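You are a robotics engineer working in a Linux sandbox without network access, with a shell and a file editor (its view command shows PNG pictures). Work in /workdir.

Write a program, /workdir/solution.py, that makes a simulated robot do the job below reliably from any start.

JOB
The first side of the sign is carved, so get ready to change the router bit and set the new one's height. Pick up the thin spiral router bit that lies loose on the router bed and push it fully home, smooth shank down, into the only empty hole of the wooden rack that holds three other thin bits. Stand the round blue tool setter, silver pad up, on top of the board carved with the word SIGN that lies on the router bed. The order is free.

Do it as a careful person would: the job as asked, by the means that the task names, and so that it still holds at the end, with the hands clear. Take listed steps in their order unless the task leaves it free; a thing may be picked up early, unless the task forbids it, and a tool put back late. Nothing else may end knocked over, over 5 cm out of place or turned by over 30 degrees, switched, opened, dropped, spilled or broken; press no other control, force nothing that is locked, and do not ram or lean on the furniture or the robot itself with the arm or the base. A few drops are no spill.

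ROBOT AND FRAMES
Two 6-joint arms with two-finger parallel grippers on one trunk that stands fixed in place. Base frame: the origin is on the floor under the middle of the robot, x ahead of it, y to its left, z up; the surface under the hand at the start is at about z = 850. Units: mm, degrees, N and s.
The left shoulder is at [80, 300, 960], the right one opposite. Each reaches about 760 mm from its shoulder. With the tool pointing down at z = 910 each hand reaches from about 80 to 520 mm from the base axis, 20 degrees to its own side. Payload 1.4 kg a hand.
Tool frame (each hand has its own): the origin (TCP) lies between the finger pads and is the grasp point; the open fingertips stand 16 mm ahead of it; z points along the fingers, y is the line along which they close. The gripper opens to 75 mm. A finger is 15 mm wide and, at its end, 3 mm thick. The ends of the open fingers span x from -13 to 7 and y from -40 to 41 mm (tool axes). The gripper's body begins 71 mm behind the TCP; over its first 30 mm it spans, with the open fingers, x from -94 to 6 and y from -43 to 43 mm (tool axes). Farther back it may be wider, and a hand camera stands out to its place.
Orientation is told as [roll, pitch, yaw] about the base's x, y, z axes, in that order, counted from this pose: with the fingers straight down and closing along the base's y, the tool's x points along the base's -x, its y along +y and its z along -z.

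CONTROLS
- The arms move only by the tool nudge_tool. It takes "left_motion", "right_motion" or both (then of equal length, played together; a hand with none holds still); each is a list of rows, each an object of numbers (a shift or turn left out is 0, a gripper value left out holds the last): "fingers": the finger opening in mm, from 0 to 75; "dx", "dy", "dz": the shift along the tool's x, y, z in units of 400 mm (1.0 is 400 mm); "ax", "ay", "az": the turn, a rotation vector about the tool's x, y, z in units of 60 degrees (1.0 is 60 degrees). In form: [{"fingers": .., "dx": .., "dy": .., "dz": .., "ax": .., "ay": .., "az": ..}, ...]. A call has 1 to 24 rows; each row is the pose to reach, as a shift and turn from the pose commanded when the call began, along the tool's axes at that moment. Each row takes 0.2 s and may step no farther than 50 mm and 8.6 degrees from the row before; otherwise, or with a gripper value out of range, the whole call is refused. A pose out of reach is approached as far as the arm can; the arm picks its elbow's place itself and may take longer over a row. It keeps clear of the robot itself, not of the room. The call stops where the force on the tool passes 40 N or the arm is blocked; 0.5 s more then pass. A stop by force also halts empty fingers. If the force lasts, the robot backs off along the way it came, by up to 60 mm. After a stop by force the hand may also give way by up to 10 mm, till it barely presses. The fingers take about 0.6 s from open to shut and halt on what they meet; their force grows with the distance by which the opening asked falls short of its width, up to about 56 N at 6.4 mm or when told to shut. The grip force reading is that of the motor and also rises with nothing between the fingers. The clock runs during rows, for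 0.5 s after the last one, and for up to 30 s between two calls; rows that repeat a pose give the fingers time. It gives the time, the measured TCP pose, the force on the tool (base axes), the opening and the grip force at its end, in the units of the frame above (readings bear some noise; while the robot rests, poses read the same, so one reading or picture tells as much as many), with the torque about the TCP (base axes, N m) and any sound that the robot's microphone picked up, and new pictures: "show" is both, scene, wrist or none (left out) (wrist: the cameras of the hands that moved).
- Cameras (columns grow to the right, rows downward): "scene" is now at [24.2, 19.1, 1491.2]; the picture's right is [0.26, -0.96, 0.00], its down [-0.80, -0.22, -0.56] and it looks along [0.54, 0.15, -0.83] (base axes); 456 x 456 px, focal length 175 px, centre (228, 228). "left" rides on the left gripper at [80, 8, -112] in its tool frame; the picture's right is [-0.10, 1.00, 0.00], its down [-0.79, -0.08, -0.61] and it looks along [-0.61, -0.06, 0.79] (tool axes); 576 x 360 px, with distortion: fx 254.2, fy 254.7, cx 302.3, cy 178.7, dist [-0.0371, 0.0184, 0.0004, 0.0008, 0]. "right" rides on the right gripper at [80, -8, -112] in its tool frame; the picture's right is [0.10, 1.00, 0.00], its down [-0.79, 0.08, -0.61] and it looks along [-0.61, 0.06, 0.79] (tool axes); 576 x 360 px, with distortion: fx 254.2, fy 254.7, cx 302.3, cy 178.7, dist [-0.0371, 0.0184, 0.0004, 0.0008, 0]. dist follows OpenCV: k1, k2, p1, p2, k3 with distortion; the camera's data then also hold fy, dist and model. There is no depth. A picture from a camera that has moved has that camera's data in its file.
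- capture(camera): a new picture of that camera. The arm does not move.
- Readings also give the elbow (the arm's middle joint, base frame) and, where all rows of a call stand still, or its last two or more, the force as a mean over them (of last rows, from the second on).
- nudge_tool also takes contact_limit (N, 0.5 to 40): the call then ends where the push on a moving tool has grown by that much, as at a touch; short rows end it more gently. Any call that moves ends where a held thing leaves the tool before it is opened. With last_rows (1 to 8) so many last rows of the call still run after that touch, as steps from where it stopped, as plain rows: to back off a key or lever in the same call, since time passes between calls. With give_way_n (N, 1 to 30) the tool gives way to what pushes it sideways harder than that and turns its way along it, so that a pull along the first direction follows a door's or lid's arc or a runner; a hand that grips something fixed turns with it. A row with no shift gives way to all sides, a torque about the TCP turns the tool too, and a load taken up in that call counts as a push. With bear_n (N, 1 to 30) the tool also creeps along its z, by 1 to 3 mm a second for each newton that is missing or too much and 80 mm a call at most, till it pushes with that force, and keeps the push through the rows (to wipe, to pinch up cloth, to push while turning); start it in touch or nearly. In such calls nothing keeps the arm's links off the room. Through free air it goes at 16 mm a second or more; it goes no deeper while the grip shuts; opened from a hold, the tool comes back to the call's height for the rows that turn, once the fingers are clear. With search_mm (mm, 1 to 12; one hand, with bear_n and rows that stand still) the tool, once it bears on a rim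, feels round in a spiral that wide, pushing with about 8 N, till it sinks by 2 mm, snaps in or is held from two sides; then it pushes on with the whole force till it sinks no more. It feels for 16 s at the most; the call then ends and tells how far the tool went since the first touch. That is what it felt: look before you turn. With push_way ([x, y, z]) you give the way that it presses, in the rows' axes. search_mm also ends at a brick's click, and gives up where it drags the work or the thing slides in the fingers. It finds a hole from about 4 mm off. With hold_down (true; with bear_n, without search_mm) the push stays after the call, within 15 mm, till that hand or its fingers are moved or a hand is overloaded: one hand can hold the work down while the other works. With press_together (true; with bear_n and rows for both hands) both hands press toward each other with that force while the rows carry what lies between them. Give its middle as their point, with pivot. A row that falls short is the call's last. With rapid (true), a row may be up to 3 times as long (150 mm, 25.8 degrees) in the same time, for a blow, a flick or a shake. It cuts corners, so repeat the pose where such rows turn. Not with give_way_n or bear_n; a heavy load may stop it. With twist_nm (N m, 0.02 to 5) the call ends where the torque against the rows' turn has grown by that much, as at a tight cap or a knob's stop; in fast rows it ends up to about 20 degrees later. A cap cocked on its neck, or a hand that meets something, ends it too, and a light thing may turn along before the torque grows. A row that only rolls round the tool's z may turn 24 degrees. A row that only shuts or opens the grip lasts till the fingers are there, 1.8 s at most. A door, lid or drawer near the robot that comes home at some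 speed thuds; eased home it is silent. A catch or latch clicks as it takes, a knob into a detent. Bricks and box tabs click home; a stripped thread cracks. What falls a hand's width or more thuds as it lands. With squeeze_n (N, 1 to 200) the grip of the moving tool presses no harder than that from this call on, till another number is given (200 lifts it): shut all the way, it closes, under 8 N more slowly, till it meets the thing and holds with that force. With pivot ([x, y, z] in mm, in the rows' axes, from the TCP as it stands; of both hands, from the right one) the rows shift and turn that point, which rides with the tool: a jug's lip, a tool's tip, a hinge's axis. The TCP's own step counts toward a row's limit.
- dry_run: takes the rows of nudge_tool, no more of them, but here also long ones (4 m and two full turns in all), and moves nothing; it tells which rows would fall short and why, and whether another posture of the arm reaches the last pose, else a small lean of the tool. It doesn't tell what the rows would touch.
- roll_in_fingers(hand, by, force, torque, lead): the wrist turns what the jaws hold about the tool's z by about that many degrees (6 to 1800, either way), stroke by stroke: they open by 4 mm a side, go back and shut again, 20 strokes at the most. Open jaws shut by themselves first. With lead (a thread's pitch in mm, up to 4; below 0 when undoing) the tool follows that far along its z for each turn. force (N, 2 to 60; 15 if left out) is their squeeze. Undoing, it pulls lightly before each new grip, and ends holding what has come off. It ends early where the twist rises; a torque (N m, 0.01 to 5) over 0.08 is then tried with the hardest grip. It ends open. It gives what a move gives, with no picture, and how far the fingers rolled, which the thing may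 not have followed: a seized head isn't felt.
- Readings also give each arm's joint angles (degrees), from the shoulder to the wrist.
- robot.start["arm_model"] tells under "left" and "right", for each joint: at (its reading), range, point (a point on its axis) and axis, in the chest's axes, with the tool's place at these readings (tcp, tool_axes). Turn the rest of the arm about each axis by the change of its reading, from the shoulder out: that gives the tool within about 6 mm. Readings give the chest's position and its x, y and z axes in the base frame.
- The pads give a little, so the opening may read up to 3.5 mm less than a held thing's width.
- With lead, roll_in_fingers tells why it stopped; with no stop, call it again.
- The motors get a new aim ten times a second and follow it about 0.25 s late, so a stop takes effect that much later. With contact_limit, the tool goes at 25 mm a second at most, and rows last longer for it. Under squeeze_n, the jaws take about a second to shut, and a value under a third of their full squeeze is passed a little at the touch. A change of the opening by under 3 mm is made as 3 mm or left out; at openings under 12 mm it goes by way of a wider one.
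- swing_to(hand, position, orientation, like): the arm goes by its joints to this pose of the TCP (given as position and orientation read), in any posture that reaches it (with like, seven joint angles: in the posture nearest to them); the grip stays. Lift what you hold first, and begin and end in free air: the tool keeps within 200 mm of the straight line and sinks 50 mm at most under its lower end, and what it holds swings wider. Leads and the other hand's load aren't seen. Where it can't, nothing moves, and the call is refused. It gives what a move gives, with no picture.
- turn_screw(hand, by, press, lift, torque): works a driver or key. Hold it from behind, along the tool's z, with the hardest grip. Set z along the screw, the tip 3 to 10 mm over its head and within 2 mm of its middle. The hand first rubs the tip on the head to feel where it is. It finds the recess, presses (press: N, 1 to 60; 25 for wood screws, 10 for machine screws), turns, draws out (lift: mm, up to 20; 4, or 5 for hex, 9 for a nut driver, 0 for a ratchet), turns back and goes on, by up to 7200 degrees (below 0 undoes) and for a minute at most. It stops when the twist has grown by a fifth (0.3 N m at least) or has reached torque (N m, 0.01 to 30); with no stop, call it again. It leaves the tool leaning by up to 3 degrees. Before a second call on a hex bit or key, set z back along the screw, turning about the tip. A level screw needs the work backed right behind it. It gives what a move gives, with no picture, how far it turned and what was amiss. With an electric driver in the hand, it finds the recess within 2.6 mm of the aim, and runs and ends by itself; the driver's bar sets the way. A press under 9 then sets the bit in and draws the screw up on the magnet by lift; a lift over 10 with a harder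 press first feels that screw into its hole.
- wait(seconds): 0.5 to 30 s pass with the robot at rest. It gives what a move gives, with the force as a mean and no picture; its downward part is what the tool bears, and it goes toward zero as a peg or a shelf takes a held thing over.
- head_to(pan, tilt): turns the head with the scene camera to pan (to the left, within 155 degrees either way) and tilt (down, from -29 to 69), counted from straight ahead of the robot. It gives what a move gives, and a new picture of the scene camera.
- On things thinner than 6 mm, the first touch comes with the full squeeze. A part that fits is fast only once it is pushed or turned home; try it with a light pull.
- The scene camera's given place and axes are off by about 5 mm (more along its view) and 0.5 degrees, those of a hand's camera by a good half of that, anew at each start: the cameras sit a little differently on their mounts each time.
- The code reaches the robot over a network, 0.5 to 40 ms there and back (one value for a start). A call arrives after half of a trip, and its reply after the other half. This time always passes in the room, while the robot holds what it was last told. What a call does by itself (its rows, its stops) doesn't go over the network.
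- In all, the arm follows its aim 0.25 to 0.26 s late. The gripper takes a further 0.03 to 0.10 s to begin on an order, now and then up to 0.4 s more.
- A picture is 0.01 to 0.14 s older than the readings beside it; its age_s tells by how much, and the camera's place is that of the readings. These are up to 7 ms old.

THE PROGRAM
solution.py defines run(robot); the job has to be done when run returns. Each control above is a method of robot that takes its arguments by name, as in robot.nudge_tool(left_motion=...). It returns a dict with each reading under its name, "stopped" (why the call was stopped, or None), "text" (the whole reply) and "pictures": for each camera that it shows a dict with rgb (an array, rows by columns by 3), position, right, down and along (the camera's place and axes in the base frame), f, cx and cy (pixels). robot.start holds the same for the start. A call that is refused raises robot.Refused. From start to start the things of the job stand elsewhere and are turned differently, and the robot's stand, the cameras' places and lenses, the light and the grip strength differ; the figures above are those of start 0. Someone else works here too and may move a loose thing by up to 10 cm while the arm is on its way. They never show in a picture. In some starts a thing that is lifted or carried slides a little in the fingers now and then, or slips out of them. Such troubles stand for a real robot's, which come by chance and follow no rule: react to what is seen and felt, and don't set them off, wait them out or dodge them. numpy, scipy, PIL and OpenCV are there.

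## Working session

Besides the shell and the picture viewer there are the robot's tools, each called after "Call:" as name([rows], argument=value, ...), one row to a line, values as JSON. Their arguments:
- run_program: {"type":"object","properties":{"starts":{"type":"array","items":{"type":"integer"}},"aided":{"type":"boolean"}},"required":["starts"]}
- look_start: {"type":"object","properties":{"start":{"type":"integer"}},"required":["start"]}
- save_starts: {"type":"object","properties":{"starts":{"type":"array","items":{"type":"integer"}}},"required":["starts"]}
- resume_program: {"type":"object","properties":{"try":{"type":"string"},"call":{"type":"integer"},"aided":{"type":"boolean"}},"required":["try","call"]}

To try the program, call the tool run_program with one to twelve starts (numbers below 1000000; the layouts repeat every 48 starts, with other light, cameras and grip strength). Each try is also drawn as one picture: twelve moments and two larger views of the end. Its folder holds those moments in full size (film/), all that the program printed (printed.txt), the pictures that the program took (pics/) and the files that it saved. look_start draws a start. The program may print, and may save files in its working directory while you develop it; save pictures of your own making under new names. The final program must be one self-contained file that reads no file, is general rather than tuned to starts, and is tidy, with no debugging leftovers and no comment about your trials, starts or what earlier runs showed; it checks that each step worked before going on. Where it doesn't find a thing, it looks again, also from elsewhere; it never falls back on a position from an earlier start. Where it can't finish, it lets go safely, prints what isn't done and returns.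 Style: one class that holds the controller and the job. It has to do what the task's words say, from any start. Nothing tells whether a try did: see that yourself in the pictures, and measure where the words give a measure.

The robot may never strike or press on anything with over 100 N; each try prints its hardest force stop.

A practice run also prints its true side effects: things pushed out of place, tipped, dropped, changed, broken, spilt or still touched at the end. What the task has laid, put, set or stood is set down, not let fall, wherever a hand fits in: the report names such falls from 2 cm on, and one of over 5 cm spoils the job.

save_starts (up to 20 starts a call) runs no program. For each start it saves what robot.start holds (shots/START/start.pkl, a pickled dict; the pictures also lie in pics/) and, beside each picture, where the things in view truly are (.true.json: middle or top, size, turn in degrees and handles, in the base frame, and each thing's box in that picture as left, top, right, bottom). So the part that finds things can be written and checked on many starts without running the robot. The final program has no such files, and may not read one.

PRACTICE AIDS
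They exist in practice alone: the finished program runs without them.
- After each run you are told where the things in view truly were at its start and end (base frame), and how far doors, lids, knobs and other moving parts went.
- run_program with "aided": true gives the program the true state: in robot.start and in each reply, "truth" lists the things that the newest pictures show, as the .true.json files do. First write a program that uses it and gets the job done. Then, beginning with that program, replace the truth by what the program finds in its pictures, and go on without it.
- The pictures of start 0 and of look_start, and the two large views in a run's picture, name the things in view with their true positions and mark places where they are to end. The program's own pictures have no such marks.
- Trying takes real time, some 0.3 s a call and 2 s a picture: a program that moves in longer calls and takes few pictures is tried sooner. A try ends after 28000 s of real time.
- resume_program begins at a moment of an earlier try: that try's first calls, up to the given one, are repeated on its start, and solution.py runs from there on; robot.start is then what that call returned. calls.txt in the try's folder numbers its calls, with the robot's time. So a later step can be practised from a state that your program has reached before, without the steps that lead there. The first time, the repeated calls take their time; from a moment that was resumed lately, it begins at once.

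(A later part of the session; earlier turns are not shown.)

```bash
cd /workdir && sed -n 1,400p src/d_job.py
```

```text
class Job:
    """The controller and the job. A step that doesn't work out raises RuntimeError, and the job is taken up anew."""

    def __init__(self, robot):
        self.robot, self.now = robot, robot.start
        self.arms = {hand: arm_model(robot.start, hand) for hand in PARKING}
        self.holding, self.jerk = dict.fromkeys(PARKING), 0.0
        self.tip_pixels, self.tip_ranges = {hand: [] for hand in PARKING}, {hand: [] for hand in PARKING}
        self.edge = self.sign = self.setter_place = self.setter_lean = None
        self.rack = self.slot = self.bit_place = None

    # Moving

    def pose(self, hand):
        R = Rotation.from_euler("xyz", self.now[hand + "_orientation"], degrees=True).as_matrix() @ TOOL_DOWN
        return np.array(self.now[hand + "_position"], float), R

    def point(self, hand, about=FINGERTIP):
        p, R = self.pose(hand)
        return p + R @ about

    def width(self, hand):
        return self.now[hand + "_grip_width"]

    def holds(self, hand):
        """Whether the opening is that of the thing which the hand has taken."""
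        low, high = {"setter": (40.0, 60.0), "bit": (0.6, 4.5), None: (1.0, 0.0)}[self.holding[hand]]
        return low < self.width(hand) < high

    def follow(self, hand, poses, fingers=None, **options):
        """Takes the tool through poses that lie a row apart."""
        p0, R0 = self.pose(hand)
        for first in range(0, len(poses), 24):
            rows = []
            for p, R in poses[first:first + 24]:
                values = np.r_[R0.T @ (p - p0) / 400, turn_of(R0.T @ R) / 60]
                rows.append(dict(zip(("dx", "dy", "dz", "ax", "ay", "az"), map(float, values))))
                if fingers is not None:
                    rows[-1]["fingers"] = float(fingers)
            self.now = self.robot.nudge_tool(**{hand + "_motion": rows}, **options)
            if self.now["stopped"]:
                raise RuntimeError("the %s arm stopped: %s" % (hand, self.now["stopped"]))
            if self.holding[hand] and not self.holds(hand):
                raise RuntimeError("the %s is not in the fingers" % self.holding[hand])
            p0, R0 = p, R

    def shift(self, hand, by, rotate=(0, 0, 0), about=FINGERTIP, pace=20.0):
        """Moves a point of the tool in a straight line and turns the tool about it."""
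        p, R = self.pose(hand)
        by, rotate = np.array(by, float), np.array(rotate, float)
        count = int(max(1, np.ceil(np.linalg.norm(by) / pace), np.ceil(np.linalg.norm(rotate) / min(6, pace))))
        poses = []
        for part in np.arange(1, count + 1) / count:
            axes = turn(rotate * part) @ R
            poses.append((p + R @ about + by * part - axes @ about, axes))
        self.follow(hand, poses)

    def steer(self, hand, place, R, about=FINGERTIP, pace=20.0):
        self.shift(hand, place - self.point(hand, about), turn_of(R @ self.pose(hand)[1].T), about, pace)

    def reach(self, hand, place, R):
        """Joint angles that bring the fingertip to this place, or None."""
        return inverse(self.arms[hand], place - R @ FINGERTIP, R)

    def spare(self, hand, place, R):
        """How far the joints are from their ends with the fingertip at this place."""
        arm, joints = self.arms[hand], self.reach(hand, place, R)
        return -np.inf if joints is None else min((joints - arm["low"]).min(), (arm["high"] - joints).min())

    def above(self, hand, place, R, height):
        """The place at this height from which the fingertip comes down: straight over it, else as steeply as it can."""
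        rise, inward = max(0.0, height - place[2]), -level(self.facing(hand, place))
        places = [place + rise * (UP + slope * inward) for slope in (0.0, 0.25, 0.5, 1.0)]
        return next((over for over in places if self.reach(hand, over, R) is not None), places[-1])

    def rise(self, hand, height=CLEAR_HEIGHT):
        here, R = self.point(hand), self.pose(hand)[1]
        if here[2] < height - 12:
            self.shift(hand, self.above(hand, here, R, height + 6) - here)

    def travel(self, hand, place, R, height=CLEAR_HEIGHT):
        """Rises to this height, goes by the joints without dipping under it, and comes down to the place."""
        self.rise(hand, height)
        arm, goal = self.arms[hand], self.reach(hand, self.above(hand, place, R, height), R)
        if goal is None:
            raise RuntimeError("a place is out of the %s hand's reach" % hand)
        joints = np.array(self.now[hand + "_joint angles"], float)[JOINTS]
        (p0, R0), (model_p, model_R) = self.pose(hand), forward(arm, joints)[:2]
        floor, way = min(height, self.point(hand)[2]), []
        for part in np.linspace(0, 1, 121):
            p, axes = forward(arm, joints + (goal - joints) * part)[:2]
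            p, axes = p + (p0 - model_p) * (1 - part), turn(turn_of(R0 @ model_R.T) * (1 - part)) @ axes
            way.append((p + UP * max(0.0, floor - (p + axes @ FINGERTIP)[2]), axes))
        poses, last = [], way[0]
        for here, ahead in zip(way[1:], way[2:] + [None]):
            if ahead is None or np.linalg.norm(ahead[0] - last[0]) > 30 or np.linalg.norm(turn_of(ahead[1] @ last[1].T)) > 7.5:
                poses.append(here)
                last = here
        self.follow(hand, poses)
        self.steer(hand, place, R)

    def press(self, hand, way, limit, line, about=FINGERTIP, step=3.0, lag=9.0, least=0.0):
        """Moves along a line in small steps until the soft arm falls behind by lag, as it does at a touch.

        The joints' friction lets the arm through in jerks, so it may fall behind by two of those without a touch, and
        by more before it gets going. Over the first part of the way (least) it pushes on against three times the lag."""
        start, trail = self.point(hand, about), [0.0]
        while True:
            off = line - self.point(hand, about)
            self.shift(hand, way * step + np.clip(0.5 * (off - way * (off @ way)), -step, step), pace=step)
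            trail.append((self.point(hand, about) - start) @ way)
            if trail[-1] > limit:
                raise RuntimeError("the %s hand met nothing where it felt for it" % hand)
            self.jerk = np.diff(trail).max()
            window = round(max(3 * lag * (trail[-1] < least), 21 * (trail[-1] < 3), 2.2 * self.jerk, lag) / step)
            if len(trail) > window and trail[-1] - trail[-1 - window] < 0.25 * lag:
                log("   press", step, np.round(np.diff(trail), 1))
                return self.point(hand, about)

    def grip(self, hand, opening, thing=None, **options):
        """Sets the fingers; with a thing named, they have to hold it from now on."""
        self.holding[hand] = thing
        self.follow(hand, [self.pose(hand)] * 5, fingers=opening, **options)

    def facing(self, hand, place):
        return heading_of(place - self.arms[hand]["point"][1])

    def least_lean(self, hand, place, heading, low=0):
        """The smallest lean of the tool with which the fingertip gets to this place."""
        for lean in range(low, 48, 2):
            if self.reach(hand, place, tool_axes(heading, lean)) is not None:
                return lean
        raise RuntimeError("a place is out of the %s hand's reach" % hand)

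    def park(self, hand):
        place, heading = PARKING[hand]
        if np.linalg.norm(self.point(hand) - place) > 40:
            self.travel(hand, np.array(place), tool_axes(heading, 0))

    # Looking

    def look(self, hand):
        """A view from the hand, its camera placed so that the fingertips show where the readings put them."""
        view = make_view(self.robot.capture(camera=hand)["pictures"][hand])
        fingertip, pixels, ranges = self.point(hand), self.tip_pixels[hand], self.tip_ranges[hand]
        if self.width(hand) < 0.6:
            score, pixel = find_wedge(view, project(view, fingertip), 3.0, 0.29, 0.29)
            pixels += [pixel] * bool(score > 0.92)
        elif self.width(hand) > 70:
            score, distance = range_fingertips(view, fingertip + np.outer([-1, 1], self.pose(hand)[1][:, 1]) * (self.width(hand) + 3) / 2)
            ranges += [distance] * bool(score > 0.9)
            log("range", score, distance)
        sight = rays(view, sorted(pixels, key=lambda pixel: pixel[1])[len(pixels) // 2]) if pixels else fingertip - view["t"]
        view["t"] = fingertip - unit(sight) * (np.median(ranges) if ranges else np.linalg.norm(fingertip - view["t"]))
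        view["fingertip"] = project(view, fingertip)
        view["hidden"] = hand_mask(view["hue"].shape, view["fingertip"], 0.1 if hand == "right" else -0.1, self.width(hand))
        keep(self, hand, view)
        return view

    def look_at(self, hand, place, gap, aside=0.0, height=CLEAR_HEIGHT):
        """A view with the fingers pointing at the place from this far, as steeply as the arm can."""
        heading = self.facing(hand, place) + aside
        for lean in range(0, 60, 3):
            R = tool_axes(heading, lean)
            if self.reach(hand, place - gap * R[:, 2], R) is not None:
                self.travel(hand, place - gap * R[:, 2], R, height)
                return self.look(hand)
        raise RuntimeError("a place is out of the %s hand's sight" % hand)

    def sight_fingers(self, hand, opening, sightings):
        """Looks at the fingertips over the bed's bare front strip, in one place after another, till they show clearly."""
        self.grip(hand, opening)
        for along in (-60, 20, -130, 80):
            if not sightings:
                y = along if hand == "right" else -along
                self.look_at(hand, self.edge[0] + 35 * level(self.edge[1]) + (y - self.edge[0][1]) * level(self.edge[1] + 90), 50)

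    def on_bed(self, place, margin=0.0):
        return (place - self.edge[0]) @ level(self.edge[1]) > margin

    def overview(self, attempt=0):
        """With both hands out of the way: a view of the whole bed from the head, in which its front edge shows."""
        for hand in PARKING:
            self.park(hand)
        for pan in np.roll([10, 30, -15], -attempt):
            self.now = self.robot.head_to(pan=float(pan), tilt=52.0)
            view = make_view(self.now["pictures"]["scene"])
            keep(self, "scene", view)
            self.edge = find_front_edge(view, BED, np.array([400.0, -100.0]), 220) or self.edge
            if self.edge:
                return view
        raise RuntimeError("the bed's front edge is not to be seen")

    def sweep(self, hand, centre):
        """Places all over the bed that the hand can look at, the nearest to this centre first."""
        across, side = level(self.edge[1]), level(self.edge[1] + 90)
        grid = [self.edge[0] + across * depth + side * along for depth in (60, 170, 280) for along in range(-400, 741, 140)]
        near = [place for place in grid if self.reach(hand, place, tool_axes(self.facing(hand, place), 44)) is not None]
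        return sorted(near, key=lambda place: np.linalg.norm(place - centre))

    def boards(self, view, size, tint, hand):
        """The boards of this kind on the bed and within the hand's reach, in a view of the whole bed."""
        found = find_boards(view, size, tint, self.arms[hand]["point"][1], 700)
        return [board for board in found if self.on_bed(board[1])]

    # The tool setter

    def see_sign(self):
        """Takes the sign's pose from a view of the left hand; gives that view and the turn that levels it."""
        for _ in range(3):
            expected = self.sign["middle"]
            view = self.look_at("left", expected - 55 * level(self.facing("left", expected)), 135, height=BED + 55)
            signs = [as_board(middle, yaw + quarter) for _, middle, yaw in find_boards(view, SIGN, 1, expected, 140, seen=0.35)[:1] for quarter in (0, 90)]
            for _ in range(2):
                signs = list(filter(None, (fit_board(view, SIGN, sign["middle"], sign["axes"]) for sign in signs)))
            sign = max(signs, key=lambda sign: sign["tint"], default=None)
            log("sign seen", sign and (sign["middle"], sign["tint"], np.degrees(sign["axes"][:2, 2])), "from", expected)
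            if sign is None or sign["tint"] < 0.02:
                break
            self.sign = dict(sign, middle=self.point("left") + levelling(sign) @ (sign["middle"] - self.point("left")))
            if np.linalg.norm(self.sign["middle"] - expected) < 45:
                return view, sign
        raise RuntimeError("the hand doesn't see the sign")

    def setter_is_on_sign(self):
        """Whether the setter is seen in the sign's middle, where the letters bear it level."""
        view, sign = self.see_sign()
        foot = find_setter(view)
        if foot is None:
            return False
        eye, off = (view["t"] - sign["middle"]) @ sign["axes"], (foot - sign["middle"]) @ sign["axes"]
        off = eye + (off - eye) * eye[2] / (eye[2] - off[2])
        log("setter off the middle", off)
        rep(self, "checked", "left")
        return bool(abs(off[0]) < 25 and abs(off[1]) < 14)

    def take_setter(self, foot):
        """Comes down round the setter until the fingers touch, centres them by sight and grips it by its rim."""
        sure = False
        for _ in range(6):
            heading = self.facing("left", foot)
            R = tool_axes(heading, self.least_lean("left", foot, heading, self.setter_lean))
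            back = level(heading) * np.interp(self.setter_lean, [0, 15, 40], [6.5, 6.0, 2.0])
            self.travel("left", foot - back + 38 * UP, R, foot[2] + 38)
            seen = find_setter(self.look("left"))
            log("over setter", seen, "from", foot)
            if seen is None:
                break
            if np.linalg.norm(seen - foot) > 12:
                foot, sure = seen, False
                continue
            touch = self.press("left", -UP, 60, (foot if sure else seen) - back)
            foot, sure = find_setter(self.look("left"), 0.4), True
            log("at setter", foot, "touch", touch)
            rep(self, "touch", "left")
            if foot is None:
                break
            off = (foot - back - touch) @ turn(UP * heading)
            if abs(off[0]) < 4.5 and abs(off[1]) < 7 and off[2] > -11:
                self.setter_place = np.r_[foot[:2], touch[2]]
                self.grip("left", 0, "setter", squeeze_n=200)
                return
        raise RuntimeError("the fingers didn't get round the setter")

    def set_setter_down(self, place):
        """Lowers the setter till it stands, the hand leaning as it did when it took it, and lets go."""
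        heading, over = self.facing("left", place), place + 32 * UP
        self.travel("left", over, tool_axes(heading, self.least_lean("left", over, heading, self.setter_lean)), over[2])
        self.press("left", -UP, 70, place - 4 * level(heading))
        log("aim", place - 4 * level(heading))
        rep(self, "set down", "left")
        self.shift("left", 5 * UP)
        self.grip("left", 75)
        self.shift("left", 50 * UP, pace=10)

    def stand_setter(self, attempt):
        view = self.overview(attempt)
        signs = self.boards(view, SIGN, 1, "left")
        spots = [spot for spot in find_blue_spots(view, np.array([520.0, 180.0]), 420) if self.on_bed(spot)]
        log("signs", signs[:2], "spots", spots[:3])
        if not signs:
            raise RuntimeError("the sign is not to be seen")
        self.sign = as_board(*signs[0][1:])
        self.grip("left", 75)
        if self.setter_is_on_sign():
            return
        self.sight_fingers("left", 75, self.tip_ranges["left"])
        for spot in spots[:3] + self.sweep("left", self.sign["middle"]):
            view = self.look_at("left", spot, 130, [0, 15, -15][attempt % 3])
            foot = find_setter(view)
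            log("setter seen", foot, "from", spot)
            if foot is not None and self.on_bed(foot, -25):
                break
        else:
            raise RuntimeError("the setter is not to be seen")
        places = [np.r_[place[:2], BED + 45] for place in (foot, self.sign["middle"])]
        self.setter_lean = max(self.least_lean("left", p + 15 * level(self.facing("left", p)), self.facing("left", p)) for p in places)
        log("lean", self.setter_lean)
        self.take_setter(foot)
        rep(self, "gripped", "left")
        self.set_setter_down(self.sign["middle"])
        if not self.setter_is_on_sign():
            raise RuntimeError("the setter is not seen standing in the middle of the sign")

    # Finding and taking the bit

    def hole(self):
        return self.rack["middle"] + SLOTS[self.slot] * self.rack["axes"][:, 0]

    def see_rack(self, view, near):
        """Takes the pose of a rack with three bits, or four once it is known, from a view of the right hand."""
        for _, middle, yaw in find_boards(view, RACK, -1, near, 130)[:2]:
            axes = turn(UP * yaw)
            if self.rack and axes[:, 0] @ self.rack["axes"][:, 0] < 0:
                axes = turn(UP * 180) @ axes
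            rack = fit_board(view, RACK, middle, axes, SLOTS)
            log("rack", rack and [rack[k] for k in ("middle", "stems", "holes", "tint")])
            if rack is None or rack["tint"] > -0.025:
                continue
            empty = np.flatnonzero(rack["stems"] < 0.25)
            if len(empty) == 1 and rack["holes"][empty[0]] > 0.3:
                self.rack, self.slot = rack, int(empty[0])
                return True
            if self.rack and set(empty) <= {self.slot} and np.linalg.norm(rack["middle"] - near) < 50:
                self.rack = rack
                return True
        return False

    def locate_rack(self, attempt):
        """Looks for the rack where it was, then wherever the head sees such a board; gives the view that shows it."""
        self.grip("right", 75)
        for from_head in (False, True)[self.rack is None:]:
            places = [board[1] for board in self.boards(self.overview(attempt), RACK, -1, "right")[:3]] if from_head else [self.rack["middle"]]
            log("rack places", places)
            for place in places:
                view = self.look_at("right", place + 15 * level(self.facing("right", place)), 90, [0, 15, -15][attempt % 3])
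                if self.see_rack(view, place):
                    return view
        raise RuntimeError("the rack is not to be seen")

    def from_rack(self, places):
        ends = self.rack["middle"] + np.outer(SLOTS[[0, -1]], self.rack["axes"][:, 0])
        return segment_distance(np.array(places)[:, :2], *ends[:, :2])

    def clear_spot(self, depth):
        """A place before the right arm, this far behind the bed's edge, away from the rack and the loose bit."""
        across, side = level(self.edge[1]), level(self.edge[1] + 90)
        places = [self.edge[0] + across * depth + side * (y - self.edge[0][1]) for y in (-220, -160, -280, -100, -340)]
        room = self.from_rack(places)
        if self.bit_place is not None and not self.holding["right"]:
            room = np.minimum(room, np.linalg.norm(np.array(places) - self.bit_place, axis=1))
        return places[int(np.argmax(np.minimum(room, 80)))]

    def bits_in(self, view):
        """The loose bits in a view; what is seen through the row of standing bits doesn't count."""
        stands = lambda ends: self.from_rack([on_level(view, project(view, ends.mean(0)), BED + z) for z in range(10, 50, 5)]).min() < 15
        return [ends for ends in find_bits(view, BED) if self.on_bed(ends.mean(0), -20) and not stands(ends)]

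    def examine_bit(self, ends):
        """Looks closely at what seems to be the bit: its fluted end and its other end, or None."""
        evidence = 0.0
        for gap, aside in ((62, 0), (38, 20), (38, -20), (30, 0)):
            middle = ends.mean(0)
            view = self.look_at("right", middle + 22 * level(self.facing("right", middle)), gap, aside, BED + 55)
            seen = sorted(self.bits_in(view), key=lambda e: np.linalg.norm(e.mean(0) - middle))
            log("close look", [e.ravel() for e in seen])
            if not seen or np.linalg.norm(seen[0].mean(0) - middle) > 130:
                return None
            moved = np.linalg.norm(seen[0].mean(0) - middle) > 25
            ends = seen[0] if (seen[0][1] - seen[0][0]) @ (ends[1] - ends[0]) > 0 else seen[0][::-1]
            evidence = 0.0 if moved else evidence + flutes_first(view, ends)
            log("flutes", evidence)
            if abs(evidence) > 0.9:
                break
        return ends if evidence >= 0 else ends[::-1]

    def locate_bit(self, view):
        """Searches this view, then the place where the bit was last, then the bed all round: its two ends."""
        centre = self.rack["middle"] - RACK[2] * UP if self.bit_place is None else self.bit_place
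        for place in [None, centre] + self.sweep("right", centre):
            if place is not None:
                view = self.look_at("right", place, 120)
            log("search", place, [e.mean(0) for e in self.bits_in(view)])
            for rough in self.bits_in(view)[:2]:
                ends = self.examine_bit(rough)
                if ends is not None:
                    self.bit_place = ends.mean(0)
                    return ends
        raise RuntimeError("the loose bit is not to be seen")

    def can_pinch(self, place, heading, lean):
        """Whether the hand gets to the place in this attitude, with its camera clear of the rack."""
        R = tool_axes(heading, lean)
        camera = place + R @ (CAMERA_CORNER - FINGERTIP)
        return (level(heading) @ level(self.facing("right", place)) > -0.2
                and (camera[2] > BED + 60 or self.from_rack([camera])[0] > 55)
                and all(self.reach("right", place + UP * z, R) is not None for z in (0, 30)))
```

```bash
cd /workdir && sed -n 401,800p src/d_job.py
```

```text
    def free_sight(self, ends, heading, lean):
        """How far the camera's lines of sight to these ends pass by the rack and its bits, with the hand between them."""
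        eye = ends.mean(0) + tool_axes(heading, lean) @ (CAMERA_CORNER - FINGERTIP)
        lines = np.concatenate([np.linspace(end, eye, 40) for end in ends])
        return (self.from_rack(lines) - np.interp(lines[:, 2] - BED, [20, 24, 44, 54], [27, 8, 8, -50])).min()

    def lift_bit(self, lying):
        """Lifts the bit, whose ends lay so from the fingertip as the fingers shut; gives its ends in the tool's axes."""
        R = self.pose("right")[1]
        log("lying", lying @ R)
        rep(self, "pinched")
        self.shift("right", 40 * UP, -2 * R[:, 1], pace=4)
        return FINGERTIP + lying @ R * [1, 0, 1] / np.linalg.norm(unit(lying[1] - lying[0]) @ R[:, ::2])

    def pinch_bit(self, ends, at, slack, heading, lean):
        """Grips the bit this far from its fluted end, touching the bed astride it; gives its ends in the tool's axes."""
        R = tool_axes(heading, lean)
        slant = abs(unit(ends[1] - ends[0]) @ R[:, 1])
        room = min(38 + 35 * slant, max(14.0, 2 * self.from_rack(ends).min() - 58))
        for _ in range(6):
            aim = ends[0] + at * unit(ends[1] - ends[0])
            self.travel("right", aim + 24 * UP, R, BED + (24 if np.linalg.norm(aim - self.point("right")) < 35 else 55))
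            self.grip("right", room)
            self.press("right", -UP, 50, aim)
            self.shift("right", 6 * UP, pace=3)
            touch = self.point("right")
            ends = gauge_bit(self.look("right"), ends, touch)
            rep(self, "at bit")
            if ends is None:
                break
            off = (ends[0] + at * unit(ends[1] - ends[0]) - touch) @ turn(UP * heading)
            log("pinch off", off, "length", np.linalg.norm(ends[1] - ends[0]))
            if abs(off[0]) < slack and abs(off[1]) < 5:
                self.grip("right", 0, "bit", squeeze_n=200)
                return self.lift_bit(ends - touch)
        raise RuntimeError("the fingers didn't get astride the bit")

    def lay_bit(self, roll=None):
        """Lays the bit flat in a clear spot, letting it turn in the fingers as it meets the bed."""
        place = self.clear_spot(65)
        heading = self.facing("right", place)
        lean = self.least_lean("right", place + 60 * UP, heading)
        R = tool_axes(heading, PICK_LEAN) if roll is None else tool_axes(heading, lean, roll)
        way = unit(unit(R[:, 0] * [1, 1, 0]) - UP)
        self.travel("right", place - 56 * way, R)
        self.grip("right", 0, "bit", squeeze_n=EASED_GRIP)
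        self.bit_place = self.press("right", way, 90, place, least=46.0)
        self.shift("right", -5 * way)
        self.grip("right", 16, squeeze_n=200)
        self.shift("right", 40 * UP, pace=8)
        rep(self, "laid")

    def take_bit(self, ends):
        """Lifts the bit by its flutes and gives its ends in the tool's axes, or else only lays it so that this can be done."""
        axis = heading_of(ends[1] - ends[0])
        for lean, off in product(PICK_LEAN + np.array([0, 5, 9]), (0, 12, -12, 24, -24)):
            if self.can_pinch(ends[0], axis + off, lean) and self.free_sight(ends, axis + off, lean) > 10:
                return self.pinch_bit(ends, PINCH_AT, 2.0, axis + off, lean)
        cost = lambda lean, off, flip: lean + 1.5 * abs(off) + flip / 20 - 3 * min(10, self.free_sight(ends, axis + off + flip, lean))
        for lean, off, flip in sorted(product(range(0, 49, 6), range(-45, 46, 15), (0, 180)), key=lambda grasp: cost(*grasp)):
            if self.can_pinch(ends.mean(0), axis + off + flip, lean):
                log("plain grasp", lean, off, flip)
                self.pinch_bit(ends, BIT_LENGTH / 2, 6.0, axis + off + flip, lean)
                self.lay_bit(-100.0 if flip else 0.0)
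                return None
        raise RuntimeError("the bit lies where the hand can't take it")

    def ledge(self):
        """A point of the rack's near top edge beside the empty hole, the way across the rack from it, and the way up."""
        along, across, up = self.rack["axes"].T
        across = across * np.sign(across @ level(self.facing("right", self.hole())))
        return self.hole() + 8 * np.sign(SLOTS[self.slot]) * along - RACK[1] / 2 * across, across, up

    def rest_bit(self, held):
        """Lays the bit across the rack's top with its flutes out over the edge; gives the tool's axes for that."""
        for height in (40, 16) + (2,) * 6:
            edge, across, up = self.ledge()
            R = levelling(self.rack).T @ tool_axes(heading_of(across), PICK_LEAN + 2)
            place = edge - OVERHANG * across + height * up
            if height > 30:
                self.travel("right", place - 15 * across, R, BED + 55)
            elif height > 10:
                self.steer("right", place, R, held[0], pace=6)
            else:
                self.approach(place, R, held[0])
            self.watch_rack()
            edge, across, up = self.ledge()
            off = np.array([across, np.cross(up, across), up]) @ (self.point("right", held[0]) - edge)
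            log("rest off", off)
            rep(self, "resting")
            if abs(off[0] + OVERHANG) < 2.0 and abs(off[1]) < 3.5 and off[2] < 4.6:
                self.grip("right", 20)
                return R
        raise RuntimeError("the bit didn't get onto the rack's edge")

    def regrip_bit(self, R):
        """Takes the flutes, which stand out over the rack's edge, deep between the fingers, where they can't turn.

        Gives the bit's ends in the tool's axes, and whether they stood out far enough for more than a pinch. The shut
        fingers hide the shank, so its end is measured just before, and again if the hand slides as they shut."""
        overhangs, gap = [], 10.0
        for attempt in range(7):
            view, fingertip = self.look("right"), self.point("right")
            self.refit_rack(view)
            edge, across, up = self.ledge()
            ends = find_resting_bit(view, edge, across, up)
            rep(self, "dipped")
            if ends is not None:
                overhangs.append((edge - ends[0]) @ across)
                tail, depth = (ends[0] - fingertip) @ across, (ends[0] - fingertip) @ up
                log("overhang", overhangs[-1], "tail", tail, (ends[0] - fingertip) @ np.cross(up, across), depth)
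                deep = -8.5 < tail < 1.2 * depth - 4 and 3.5 < depth < 9.5
                if deep or (attempt and np.median(overhangs) < 7 and tail < -3 and depth > -0.5):
                    self.grip("right", 0, "bit", squeeze_n=200)
                    log("slid", self.point("right") - fingertip)
                    if not deep or abs((self.point("right") - fingertip) @ view["R"][:, 1]) < 0.5:
                        return self.lift_bit(ends - self.point("right")), deep
                    self.grip("right", 20)
                    continue
                gap += 2.0 * (attempt > 0 and depth < 4.5)
            overhang = np.median(overhangs or [OVERHANG])
            before = 2.0 if overhang < 7 else np.clip(gap, overhang - 5, overhang - 0.5)
            place = edge - before * across + 0.6 * up
            self.shift("right", 16 * UP, pace=5)
            self.approach(place + 2 * up, R, FINGERTIP)
            self.peck(place, FINGERTIP)
        self.grip("right", 0, "bit", squeeze_n=200)
        raise RuntimeError("the fingers didn't get round the flutes")

    def hold_bit_fast(self, held):
        for _ in range(3):
            held, deep = self.regrip_bit(self.rest_bit(held))
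            if deep:
                return held
        raise RuntimeError("the fingers didn't get round the flutes")

    # Racking the bit

    def racking_axes(self, held):
        """The tool's axes that stand the held bit on its shank, with the hand off the rack and far from its joints' ends."""
        lean = 90 - lean_of(held)
        outward, best = self.rack["axes"][:, 0] * np.sign(SLOTS[self.slot]), (-np.inf, None)
        for heading in range(-120, 121, 3):
            R = tool_axes(heading, lean, 180)
            if self.from_rack([self.hole() - 130 * level(heading)])[0] > 60:
                spare = min(self.spare("right", self.hole() + z * UP, R) for z in (0, 70))
                best = max(best, (spare - 10 * np.sign(level(heading) @ outward), heading, R), key=lambda choice: choice[0])
        if best[1] is None:
            raise RuntimeError("the hole is out of the right hand's reach")
        log("racking", best[:2], lean)
        return best[2]

    def refit_rack(self, view):
        """Takes the rack's pose anew from a close view in which the fingers may hide the hole; tells whether it is seen."""
        filled = [i != self.slot for i in range(len(SLOTS))]
        for off in [np.zeros(3)] + [view["R"] @ level(heading) * 12 for heading in range(0, 360, 60)]:
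            rack = fit_board(view, RACK, self.rack["middle"] + off, self.rack["axes"], SLOTS, filled)
            log("refit", rack and [rack[k] for k in ("middle", "stems", "holes", "tint")], rack and np.degrees(rack["axes"][:2, 2]))
            stems = np.sort(rack["stems"][filled]) if rack else np.zeros(3)
            if stems[1] > 0.3 and np.linalg.norm(rack["middle"] - self.rack["middle"]) < (26 if stems[0] > 0.08 else 14):
                self.rack = rack
                return True
        return False

    def watch_rack(self):
        view = self.look("right")
        if not self.refit_rack(view):
            raise RuntimeError("the rack is not seen under the bit")
        return view

    def bring_bit_over_hole(self, held):
        """Carries the bit over the hole and squares it to the rack; gives the tool's axes for that."""
        for aside in (0, 40, -40, 0):
            expected, R = self.hole(), self.racking_axes(held)
            self.travel("right", expected + 70 * UP - 40 * level(heading_of(R[:, 2]) + aside), R, BED + 105)
            rep(self, "over rack")
            view = self.look("right")
            if self.see_rack(view, self.rack["middle"]) and self.refit_rack(view) and np.linalg.norm(self.hole() - expected) < 40:
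                break
        else:
            raise RuntimeError("the rack is not seen under the bit")
        for height in (32, 24):
            self.steer("right", self.hole() + height * UP, R, held[1], pace=8)
            self.watch_rack()
            axes = self.pose("right")[1]
            tilt = np.degrees(np.cross(axes @ unit(held[0] - held[1]), self.rack["axes"][:, 2]))
            R = turn(np.clip(tilt, -10, 10)) @ axes
            log("tilt", tilt)
            rep(self, "square")
        return R

    def approach(self, place, R, about):
        """Brings the bit's end down to a place a little over the rack, in steps that the joints' friction lets through."""
        self.steer("right", np.r_[place[:2], max(place[2] + 8, self.point("right", about)[2])], R, about, pace=6)
        for _ in range(14):
            off = place - self.point("right", about)
            if off[2] > -1:
                break
            self.shift("right", np.r_[0.7 * off[:2], max(0.8 * off[2], -3.0)], pace=1.5)

    def peck(self, goal, about):
        """Lowers the bit's end onto the goal until it rests or has sunk past it; gives the place that it got to."""
        still, zs = 0, []
        for _ in range(36):
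            before = self.point("right", about)
            off = goal - before
            self.shift("right", np.r_[np.clip(0.7 * off[:2], -0.8, 0.8) * (off[2] < -0.4), -1.2], pace=0.6)
            here = self.point("right", about)
            zs.append(round(before[2] - here[2], 1))
            still = still + 1 if before[2] - here[2] < 0.35 else 0
            if here[2] < goal[2] - 4 or 1.2 * still >= max(3.5, 1.5 * self.jerk) + 5 * (off[2] < -1.5):
                break
        log("   steps", zs)
        return here

    def off_hole(self, about):
        """By sight: how far a point of the bit is beside the hole if it is level with the rack's top, and how far over that."""
        view = self.watch_rack()
        point, up = self.point("right", about), self.rack["axes"][:, 2]
        height, sight = (point - self.hole()) @ up, point - view["t"]
        return point - sight * height / (sight @ up) - self.hole(), height

    def find_hole(self, about, R):
        """Pecks where the hole most likely is, by sight and by where it was missed, until the bit sinks in."""
        beside = self.hole() + 8 * self.rack["axes"][:, 0] * np.sign(SLOTS[self.slot])
        self.steer("right", beside + 20 * UP, R, about, pace=5)
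        here = self.press("right", -UP, 42, beside, about, step=1.5, lag=6.0)
        log("top", here, "seen", self.hole())
        rep(self, "top")
        grid = np.stack([*np.meshgrid(*[np.arange(-4, 4.01, 0.1)] * 2), np.zeros((81, 81))], -1)
        chance = np.exp(-0.5 * ((grid[..., :2] / [0.9, 0.6]) ** 2).sum(-1))
        grid, tops, aim, drift = grid @ turn(UP * heading_of(R[:, 2])).T, [], np.zeros(3), np.zeros(3)
        for count in range(PECKS):
            off, height = self.off_hole(about)
            chance *= 1 - 0.7 * np.exp(-(np.linalg.norm(grid - off, axis=-1) / 0.55) ** 2)
            drift += 0.3 * np.clip(off - aim, -1, 1) * (count > 1)
            tops.append(here[2])
            aim = grid.reshape(-1, 3)[np.argmax(blur(chance, 5.0))]
            log("peck", count, "off", off, "aim", aim, "z", here[2], "height", height, "drift", drift)
            mouth = np.r_[(here - off + aim - drift)[:2], np.median(tops[-5:])]
            self.shift("right", 22 * UP, pace=8)
            self.approach(mouth + 4 * UP, R, about)
            here = self.peck(mouth, about)
            log("   landed", here - mouth)
            rep(self, "  ")
            if here[2] < mouth[2] - 3:
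                return np.r_[here[:2], mouth[2]]
        raise RuntimeError("the bit didn't find the hole")

    def push_home(self, mouth, held):
        """Pushes the bit down the hole, makes sure by sight that it is in it, and lets go."""
        depth = mouth[2] - self.press("right", -UP, 22, mouth, held[1], step=2.0, lag=16.0)[2]
        off, height = self.off_hole(held[1] + depth * unit(held[0] - held[1]))
        log("depth", depth, off, height, self.now["right_wrist_force"])
        rep(self, "home")
        if depth < 9 or height > 9 or np.linalg.norm(off) > 2.5:
            raise RuntimeError("the bit didn't go down the hole")
        self.shift("right", 12 * UP, pace=4)
        self.grip("right", 20)
        rep(self, "released")
        self.shift("right", 45 * UP, pace=8)

    def standing_height(self, view):
        """How far the bit in the hole that was empty stands out of the rack, or None if there is none."""
        heights = np.arange(0, BIT_LENGTH + 1)
        line = project(view, self.hole() + np.outer(heights, self.rack["axes"][:, 2]))
        ends = trace_rod(view, line[0], line[-1], 3, 0.12) if self.rack["stems"][self.slot] > 0.25 else None
        return None if ends is None else heights[np.argmin(np.linalg.norm(line - ends[1], axis=1))]

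    def rack_bit(self, attempt):
        view = self.locate_rack(attempt)
        if self.rack["stems"][self.slot] < 0.25:
            self.sight_fingers("right", 75, self.tip_ranges["right"])
            self.sight_fingers("right", 0, self.tip_pixels["right"])
            ends = self.locate_bit(view)
            for _ in range(3):
                held = self.take_bit(ends)
                if held is not None:
                    break
                self.grip("right", 0)
                ends = self.locate_bit(self.look_at("right", self.bit_place, 90))
            else:
                raise RuntimeError("the bit can't be laid the right way round")
            held = self.hold_bit_fast(held)
            self.push_home(self.find_hole(held[1], self.bring_bit_over_hole(held)), held)
            view = self.locate_rack(attempt)
        height = self.standing_height(view)
        log("height", height)
        rep(self, "end")
        if height is None or abs(height - BIT_OUT) > 4:
            raise RuntimeError("the bit is not seen fully home in the rack")

    # The whole job

    def let_go(self, hand):
        """Sets down what the hand still holds and lifts the hand clear."""
        if not self.holds(hand):
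            if self.holding[hand] == "bit":
                self.bit_place = np.r_[self.point(hand)[:2], BED]
            self.holding[hand] = None
        elif self.holding[hand] == "setter":
            self.set_setter_down(self.setter_place)
        else:
            self.shift(hand, 30 * UP, pace=4)
            self.lay_bit()
        self.rise(hand)

    def persist(self, step, hand, attempts):
        """Tries a step until it works; gives what went wrong last if it never does."""
        trouble = None
        for attempt in range(attempts):
            try:
                self.let_go(hand)
                step(attempt)
                return None
            except (RuntimeError, self.robot.Refused) as error:
                trouble = str(error)
                log("TROUBLE", trouble)
                rep(self, "trouble", hand)
        return trouble

    def run(self):
        trouble = self.persist(self.stand_setter, "left", 10)
        if trouble:
            print("Not done: the tool setter does not stand on the sign (%s)." % trouble)
        trouble = self.persist(self.rack_bit, "right", 8)
        if trouble:
            print("Not done: the spiral bit is not home in the rack (%s)." % trouble)
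        for hand in PARKING:
            self.persist(lambda attempt: self.park(hand), hand, 3)


def run(robot):
    Job(robot).run()
```

```bash
cd /workdir && cat src/b_vision.py src/c_arm.py src/z_dev.py src/only_bit.py
```

```text
def find_wedge(view, guess, top, left, right):
    """How well a finger's dark wedge matches near this pixel, and the pixel of its tip.

    top is half the width of the tip, and left and right are the slopes of its sides."""
    v, u = np.mgrid[-8:(27 if left == right else 13), -20:21]
    wedge = ndtr((top + left * v + u) / 0.9) * ndtr((top + right * v - u) / 0.9) * ndtr(v / 0.9)
    u0, v0 = np.round(guess).astype(int) - [20 + 16, 8 + 16]
    light = view["rgb"][v0:v0 + len(v) + 32, u0:u0 + 73, 0]
    match = cv2.matchTemplate(np.ascontiguousarray(light), -wedge.astype(np.float32), cv2.TM_CCOEFF_NORMED)
    _, score, _, at = cv2.minMaxLoc(cv2.resize(match, None, fx=5, fy=5, interpolation=cv2.INTER_CUBIC))
    return score, (np.array(at) - 2) / 5 + [u0 + 20, v0 + 8]


def range_fingertips(view, tips):
    """How well the open fingers' tips are seen near these places, and how far their middle is from the camera."""
    left, right = project(view, tips)
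    scores, pixels = zip(find_wedge(view, left, 2.2, 0.78, 0.22), find_wedge(view, right, 2.2, 0.22, 0.78))
    sights = rays(view, pixels)
    depths = np.linalg.lstsq((sights * [[-1], [1]]).T, tips[1] - tips[0], rcond=None)[0]
    return min(scores), np.linalg.norm(depths @ sights) / 2


def hand_mask(shape, tip, slope, opening):
    """The part of a hand camera's picture that the gripper covers; slope is that of the line along which it closes."""
    w = opening
    finger = np.array([[0.88 * w - 4, -3], [0.93 * w + 6, -3], [1.05 * w + 15, 24], [1.6 * w + 74, 96], [1.8 * w + 86, 122],
                       [1.8 * w + 86, 260], [0.8 * w - 4, 260]])
    body = np.array([[-125, 116], [125, 116], [190, 160], [190, 260], [-190, 260], [-190, 160]], float)
    mask = np.zeros(shape, np.uint8)
    for part, rise in ((finger, 0.9 * w * slope), (finger * [-1, 1], -0.9 * w * slope), (body, 0)):
        cv2.fillPoly(mask, [np.round(part + tip + [0, rise]).astype(np.int32)], 1)
    return mask > 0


def find_front_edge(view, z, centre, half):
    """Where the bed's light top meets its darker front face: a point of that edge and the heading across it."""
    layers = np.dstack([np.log(view["rgb"][..., 0] + view["rgb"][..., 1] + 10), view["wood"] & ~view["hidden"]])
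    step = max(1.0, half / 80)
    best = (0.15, None)
    for yaw in np.arange(-15, 15.1, 1.0):
        top, grid = plan(view, layers, z, centre, half, step, yaw)
        good = cv2.erode((top[..., 1] > 0.99).astype(np.uint8), np.ones((1, 7)))[:, 2:-2]
        rise = np.clip(top[:, 4:, 0] - top[:, :-4, 0], -0.2, 1.0) * good
        score = blur(rise.sum(0)[None] / np.maximum(good.sum(0), 0.4 * len(top)), 1.0)[0]
        i = int(np.argmax(score))
        if score[i] > best[0]:
            best = (score[i], (grid[len(grid) // 2, i + 2], float(yaw)))
    return best[1]


def blueness(view):
    soft = blur(view["rgb"], 0.8)
    return (soft[..., 2] - soft[..., 0]) / (soft[..., 2] + soft[..., 0] + 10)


def find_blue_spots(view, centre, half):
    """Places on the bed with something dark and bluish of about the setter's size and wood round it, the likeliest first."""
    top, grid = plan(view, np.dstack([blueness(view), view["wood"], view["rgb"][..., 0] + 1]), BED + 12, centre, half, 4.0)
    radius = 4.0 * np.hypot(*np.mgrid[-14:15, -14:15])
    mean = lambda part: cv2.filter2D(top, -1, part / part.sum())
    inside, round_it = mean(radius < 22), mean((radius > 42) & (radius < 56))
    dark = np.clip(1.2 - inside[..., 2] / np.maximum(round_it[..., 2], 1), 0.2, 1)
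    score = (inside - round_it)[..., 0] * dark * np.clip(2 * round_it[..., 1] - 0.6, 0, 1) * (inside[..., 1] < 0.65)
    peaks = (score == cv2.dilate(score, np.ones((15, 15)))) & (score > 0.04)
    return list(grid[peaks][np.argsort(-score[peaks])] - 12 * UP)


def fit_setter(view, foot):
    """Fits the setter's outline to where the wood's colour ends: its foot, and the share of the outline that fits."""
    shape = np.array([level(a) * radius + UP * z for a in range(0, 360, 6) for radius, z in SETTER_RINGS])
    layers = np.dstack([blur(view["rgb"][..., 0] - view["rgb"][..., 2], 0.7), view["hidden"]]).astype(np.float32)
    for span in (14, 10, 7, 5, 4, 3):
        rim = shape[cv2.convexHull(project(view, foot + shape).astype(np.float32), returnPoints=False)[:, 0]]
        uv = project(view, foot + rim)
        along = np.roll(uv, -1, 0) - np.roll(uv, 1, 0)
        out = along[:, ::-1] * [1, -1] / np.linalg.norm(along, axis=1)[:, None]
        steps = np.arange(-span - 1, span + 1.1, 0.25)
        cuts = cv2.remap(layers, (uv[:, None] + out[:, None] * steps[:, None]).astype(np.float32), None, cv2.INTER_LINEAR)
        rise = (cuts[:, 8:, 0] - cuts[:, :-8, 0]) * (cuts[:, 8:, 1] == 0)
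        clear = rise.max(1) > max(5.0, 0.4 * np.median(rise.max(1)))
        if clear.sum() < 20:
            return foot, 0.0
        edge = uv + out * steps[4 + rise.argmax(1), None]
        misfit = lambda p: np.r_[((project(view, p + rim) - edge) * out).sum(1)[clear], 0.1 * (p[2] - BED)]
        foot = least_squares(misfit, foot, loss="cauchy", f_scale=span / 4).x
    return foot, float((np.abs(misfit(foot)[:-1]) < 1.2).sum() / len(rim))


def find_setter(view, least_fit=0.55):
    """The middle of the foot of a blue disc of the setter's shape with its grey pad up, or None."""
    blue = blueness(view)
    bluish = cv2.morphologyEx(((blue > -0.03) & ~view["hidden"]).astype(np.uint8), cv2.MORPH_CLOSE, np.ones((5, 5)))
    count, labels, stats, _ = cv2.connectedComponentsWithStats(cv2.morphologyEx(bluish, cv2.MORPH_OPEN, np.ones((3, 3))))
    best = (least_fit, None)
    for i in range(1, count):
        middle = stats[i, :2] + stats[i, 2:4] / 2
        guess = on_level(view, middle, BED + 9) - 9 * UP
        size = stats[i, 2:4].max() / (2 * SETTER_RINGS[0, 0] * view["K"][0, 0] / np.linalg.norm(guess - view["t"]))
        if stats[i, 4] < 100 or not 0.55 < size < 1.8:
            continue
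        tint = np.percentile(blue[labels == i], 80)
        foot, fit = fit_setter(view, guess) if tint > 0.06 else (None, 0.0)
        if fit > best[0] and abs(foot[2] - BED) < 45:
            pad = project(view, foot + SETTER_RINGS[-1, 1] * UP + [8 * level(a) for a in range(0, 360, 30)])
            if np.median(cv2.remap(blue, pad[None].astype(np.float32), None, cv2.INTER_LINEAR)) < tint - 0.05:
                best = (fit, foot)
    return best[1]


def steel(view, size):
    """Like darkness, but also high where a thin thing glints."""
    chroma = blur(view["rgb"][..., 0] - view["rgb"][..., 2], 0.6)
    shape = cv2.getStructuringElement(cv2.MORPH_ELLIPSE, (size, size))
    ground = blur(cv2.morphologyEx(blur(chroma, 1.0), cv2.MORPH_CLOSE, shape), 1.0)
    return np.maximum(darkness(view, size), 0.9 - chroma / np.maximum(ground, 10))


def find_bits(view, z):
    """Thin steel rods of the bit's size that lie alone on the level z, the clearest first: (one end, other end)."""
    mark = blur(steel(view, 15), 0.7)
    count, labels, stats, _ = cv2.connectedComponentsWithStats(((mark > 0.2) & ~view["hidden"]).astype(np.uint8))
    found = []
    for i in range(1, count):
        if not 20 <= stats[i, 4] <= 1200:
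            continue
        blob = (labels == i).astype(np.uint8)
        strength = np.percentile(mark[blob > 0], 85)
        pixels = np.argwhere((blob > 0) & (mark > 0.5 * strength))[:, ::-1]
        rim = cv2.dilate(blob, np.ones((11, 11))) > cv2.dilate(blob, np.ones((7, 7)))
        bed = rim & view["wood"] & ~view["hidden"]
        if len(pixels) < 15 or blob[[1, -2]].any() or blob[:, [1, -2]].any() or bed.sum() < 0.7 * rim.sum():
            continue
        if abs(view["hue"][bed].mean() - np.median(view["hue"][view["wood"]])) > 0.032:
            continue
        middle = pixels.mean(0)
        axes = np.linalg.svd(pixels - middle, full_matrices=False)[2]
        along, width = (pixels - middle) @ axes[0], 3.5 * ((pixels - middle) @ axes[1]).std()
        sight = unit(rays(view, middle))
        expected = 2 * BIT_RADIUS * view["K"][0, 0] * max(-sight[2], 0.05) / (view["t"][2] - z)
        trim = 0.5 * expected * np.hypot(*sight[:2]) * abs(axes[0, 1]) - 0.3
        ends = on_level(view, middle + np.outer([along.min() + trim, along.max() - trim], axes[0]), z + BIT_RADIUS)
        length = np.linalg.norm(ends[1] - ends[0])
        clear = strength * np.exp(-((length - BIT_LENGTH) * -sight[2] / 11) ** 2)
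        if clear > 0.25 and 24 < length < 58 and width < 1.25 * expected + 2.2 and expected > 1.8 and sight[2] < -0.2:
            found.append((clear, ends))
    return [ends for _, ends in sorted(found, key=lambda f: -f[0])]


def flutes_first(view, ends, length=BIT_LENGTH):
    """Above zero if the bit between these ends ripples at the flutes' pitch toward the first, else below zero."""
    a, b = project(view, ends)
    along, ripple = np.arange(0, 14.1, 0.25), []
    across = np.arange(-5, 5.1, 0.5)[:, None, None] * unit(b - a)[::-1] * [1, -1]
    trend = np.vander(along, 3)
    waves = np.hanning(len(along) + 16)[8:-8, None] * np.exp(2j * np.pi * along[:, None] / FLUTE_PITCHES)
    for start in (1.5, length - 15.5):
        uv = project(view, ends[0] + np.outer(start + along, ends[1] - ends[0]) / length) + across
        strip = cv2.remap(view["rgb"], uv.astype(np.float32), None, cv2.INTER_CUBIC)
        matt = strip[..., 0] - np.maximum(strip[..., 2] - np.median(strip[[0, -1], :, 2]), 0)
        ripple.append(np.linalg.norm((matt - matt @ trend @ np.linalg.pinv(trend)) @ waves))
    return float(np.log(ripple[0] / ripple[1]))


def trace_rod(view, a, b, spread, slant):
    """Finds a dark rod that lies about on the line from pixel a to pixel b: the pixels of its two ends, or None."""
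    layers = blur(view["rgb"] @ np.float32([[1, 1], [1, 0], [0, -1]]), 0.7)
    way, steps = unit(b - a), np.arange(0, np.linalg.norm(b - a), 0.5)
    side = np.array([-way[1], way[0]])
    best = (2.0, None)
    for offset, slope in product(np.arange(-spread, spread + 0.1), np.arange(-slant, slant + 0.01, 0.03)):
        line = a + np.outer(steps, way) + np.outer(offset + slope * (steps - steps.mean()), side)
        cuts = (line + np.array([-6, 0, 6])[:, None, None] * side).astype(np.float32)
        left, rod, right = cv2.remap(layers, cuts, None, cv2.INTER_LINEAR)
        ridge = ([1.0, 0.9] - 2 * rod / np.maximum(left + right, [40, 20])).max(1)
        total = np.cumsum(np.minimum(ridge, 0.35) + 0.1 * ridge - 0.25)
        gain = total - np.minimum.accumulate(total)
        end = int(np.argmax(gain))
        if gain[end] > best[0]:
            best = (gain[end], line[[np.argmin(total[:end + 1]), end]])
    return best[1]


def fit_end(view, end, toward, radius):
    """The pixel of the middle of a steel rod's end, to a part of a pixel, from where its outline about ends."""
    back = unit(toward - end)
    guess = end + radius * back
    uv = np.round(guess) + np.mgrid[-12:13, -12:13].reshape(2, -1).T
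    uv = uv[segment_distance(uv, guess - back, guess + 5 * back) < radius + 3.5]
    pixels = view["rgb"][uv[:, 1].astype(int), uv[:, 0].astype(int)]
    chroma = (pixels[:, 0] - pixels[:, 2]) / np.percentile(pixels[:, 0] - pixels[:, 2], 80)
    ramp = (uv - guess) / 10

    def misfit(x):
        away = segment_distance(uv, guess + x[:2], guess + x[:2] + 20 * back + x[2] * back[::-1] * [1, -1])
        rod = ndtr((radius - away) / abs(x[3])) - ndtr((-radius - away) / abs(x[3]))
        return np.r_[explain([np.ones(len(uv)), ramp[:, 0], ramp[:, 1], rod], chroma)[0], [0.02, 0.02, 0.05, 0.2] * (x - [0, 0, 0, 1])]

    return guess + least_squares(lambda y: misfit(y - 100), [100, 100, 100, 101.0], diff_step=2e-4, max_nfev=30).x[:2] - 100


def gauge_bit(view, ends, touch):
    """The ends of the bit that lies about here, with the fingertips on the bed astride it, or None.

    The camera looks along the bit at a low angle, so the bit's length tells how the camera is truly pitched."""
    ends = np.column_stack([ends[:, :2], [touch[2]] * 2])
    a, b = project(view, ends)
    pixels = trace_rod(view, a - 12 * unit(b - a), b + 12 * unit(b - a), 22, 0.27)
    if pixels is None or not 0.65 < np.linalg.norm(pixels[1] - pixels[0]) / (np.linalg.norm(b - a) + 5) < 1.35:
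        return None
    radii = BIT_RADIUS * view["K"][0, 0] / ((ends - view["t"]) @ view["R"][:, 2])
    pixels = [fit_end(view, pixels[0], pixels[1], radii[0]), fit_end(view, pixels[1], pixels[0], radii[1])]
    side, best = unit(np.cross(touch - view["t"], UP)), (np.inf, None)
    for pitch in np.arange(-10, 10.01, 0.1):
        tipped = turn(side * pitch)
        found = on_level(dict(view, R=tipped @ view["R"], t=touch + tipped @ (view["t"] - touch)), pixels, touch[2] + BIT_RADIUS)
        miss = np.hypot((np.linalg.norm(found[1] - found[0]) - BIT_LENGTH) / 2, pitch / 5)
        if miss < best[0]:
            best = (miss, touch + (found - touch) @ tipped)
    return best[1] if best[0] < 3 else None


def find_resting_bit(view, edge, across, up):
    """The ends of the bit that lies across a board from this point of its top's edge, told from its far end, or None."""
    edge = edge + BIT_RADIUS * up
    a, b = project(view, [edge + 3 * across, edge + BIT_LENGTH * across])
    pixels = trace_rod(view, a, b, 8, 0.27)
    if pixels is None:
        return None
    radius = BIT_RADIUS * view["K"][0, 0] / ((edge + 25 * across - view["t"]) @ view["R"][:, 2])
    sight = rays(view, fit_end(view, pixels[1], pixels[1] + a - b, radius))
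    end = view["t"] + sight * ((edge - view["t"]) @ up) / (sight @ up) + UNSEEN_END * across
    return np.array([end - BIT_LENGTH * across, end]) if 17 < (end - edge) @ across < 38 else None


def tool_axes(heading, lean, roll=0.0):
    """The tool leaning toward a heading, with its camera behind and below (roll 0) or on top (roll 180)."""
    return Rotation.from_euler("ZYZ", [heading, -lean, roll], degrees=True).as_matrix() @ TOOL_DOWN


def level(heading):
    return np.array([np.cos(np.radians(heading)), np.sin(np.radians(heading)), 0.0])


def heading_of(v):
    return float(np.degrees(np.arctan2(v[1], v[0])))


def lean_of(held):
    """The lean of the tool at which a rod with these ends, in the tool's axes, lies level."""
    return float(np.degrees(np.arctan2(held[1, 2] - held[0, 2], held[0, 0] - held[1, 0])))


def arm_model(start, hand):
    m, chest = start["arm_model"][hand], np.array(start["chest position"], float)
    pick = lambda key: np.array(m[key], float)[JOINTS]
    return dict(at=pick("at"), low=pick("range")[:, 0] + JOINT_MARGIN, high=pick("range")[:, 1] - JOINT_MARGIN.clip(0, 5),
                point=pick("point") + chest, axis=np.array([unit(a) for a in pick("axis")]), tcp=np.array(m["tcp"]) + chest,
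                R=Rotation.from_matrix(np.array(m["tool_axes"]).T).as_matrix())


def forward(arm, q):
    """Place and axes of the tool at these joint angles, and its Jacobian."""
    R, t, points, axes = np.eye(3), np.zeros(3), [], []
    for point, axis, r in zip(arm["point"], arm["axis"], turn(arm["axis"] * (q - arm["at"])[:, None])):
        points.append(R @ point + t)
        axes.append(R @ axis)
        t, R = t + R @ (point - r @ point), R @ r
    p = R @ arm["tcp"] + t
    return p, R @ arm["R"], np.vstack([np.cross(axes, p - np.array(points)).T, 200 * np.array(axes).T])


def inverse(arm, p, R, q=None):
    """Joint angles that bring the tool to this pose, or None."""
    q = np.array(arm["at"] if q is None else q, float)
    for _ in range(40):
        at, axes, J = forward(arm, q)
        error = np.r_[p - at, 200 * np.radians(turn_of(R @ axes.T))]
        if np.linalg.norm(error) < 0.2:
            return q
        step = np.degrees(np.linalg.solve(J.T @ J + 100 * np.eye(6), J.T @ error))
        q = np.clip(q + step * min(1, 25 / np.abs(step).max()), arm["low"], arm["high"])
    return None


import pickle, builtins
_f=open('log.txt','w'); _n=[0]
np.set_printoptions(precision=1,suppress=True,linewidth=220,legacy='1.25')
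def _r(a):
    if isinstance(a,float): return round(float(a),3)
    if isinstance(a,(list,tuple)): return [_r(x) for x in a]
    if isinstance(a,np.ndarray): return np.round(a,2 if np.abs(a).max(initial=0)<30 else 1).tolist()
    return a
def log(*a):
    _f.write(' '.join(str(_r(x)) for x in a)+'\n'); _f.flush()
_T={}
def _truth(o):
    for t in o.get('truth') or []: _T[t['name']]=t
def rep(c,tag,h='right'):
    o=c.now; _truth(o); s=''
    for n in (('spiral router bit','bit rack') if h=='right' else ('tool setter','carved sign')):
        t=_T.get(n)
        if t: s+=f" {n.split()[-1]}({','.join(str(int(x)) for x in t['centre'])} yaw{t['yaw']:.0f} tilt{t['tilt']} foot{t['foot_top_z'][0]:.0f})"
    log(f" [{o['time']:.0f}s]",tag,'ft',c.point(h),o[h+'_orientation'],'w',o[h+'_grip_width'],s)
def keep(c,cam,view):
    _n[0]+=1; _truth(c.now)
    v={k:(x.astype(np.uint8) if k=='rgb' else x) for k,x in view.items() if k not in('hue','wood','hidden')}
    pickle.dump(dict(view=v,cam=cam,truth=dict(_T),now={k:x for k,x in c.now.items() if k not in('pictures','truth','arm_model')}),open(f'v{_n[0]:03}.pkl','wb'))
    log(f'  <v{_n[0]:03} {cam}>')
Job.stand_setter=lambda self,attempt:None

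_p=Job.persist
Job.persist=lambda self,step,hand,attempts:_p(self,step,hand,min(attempts,3))
```

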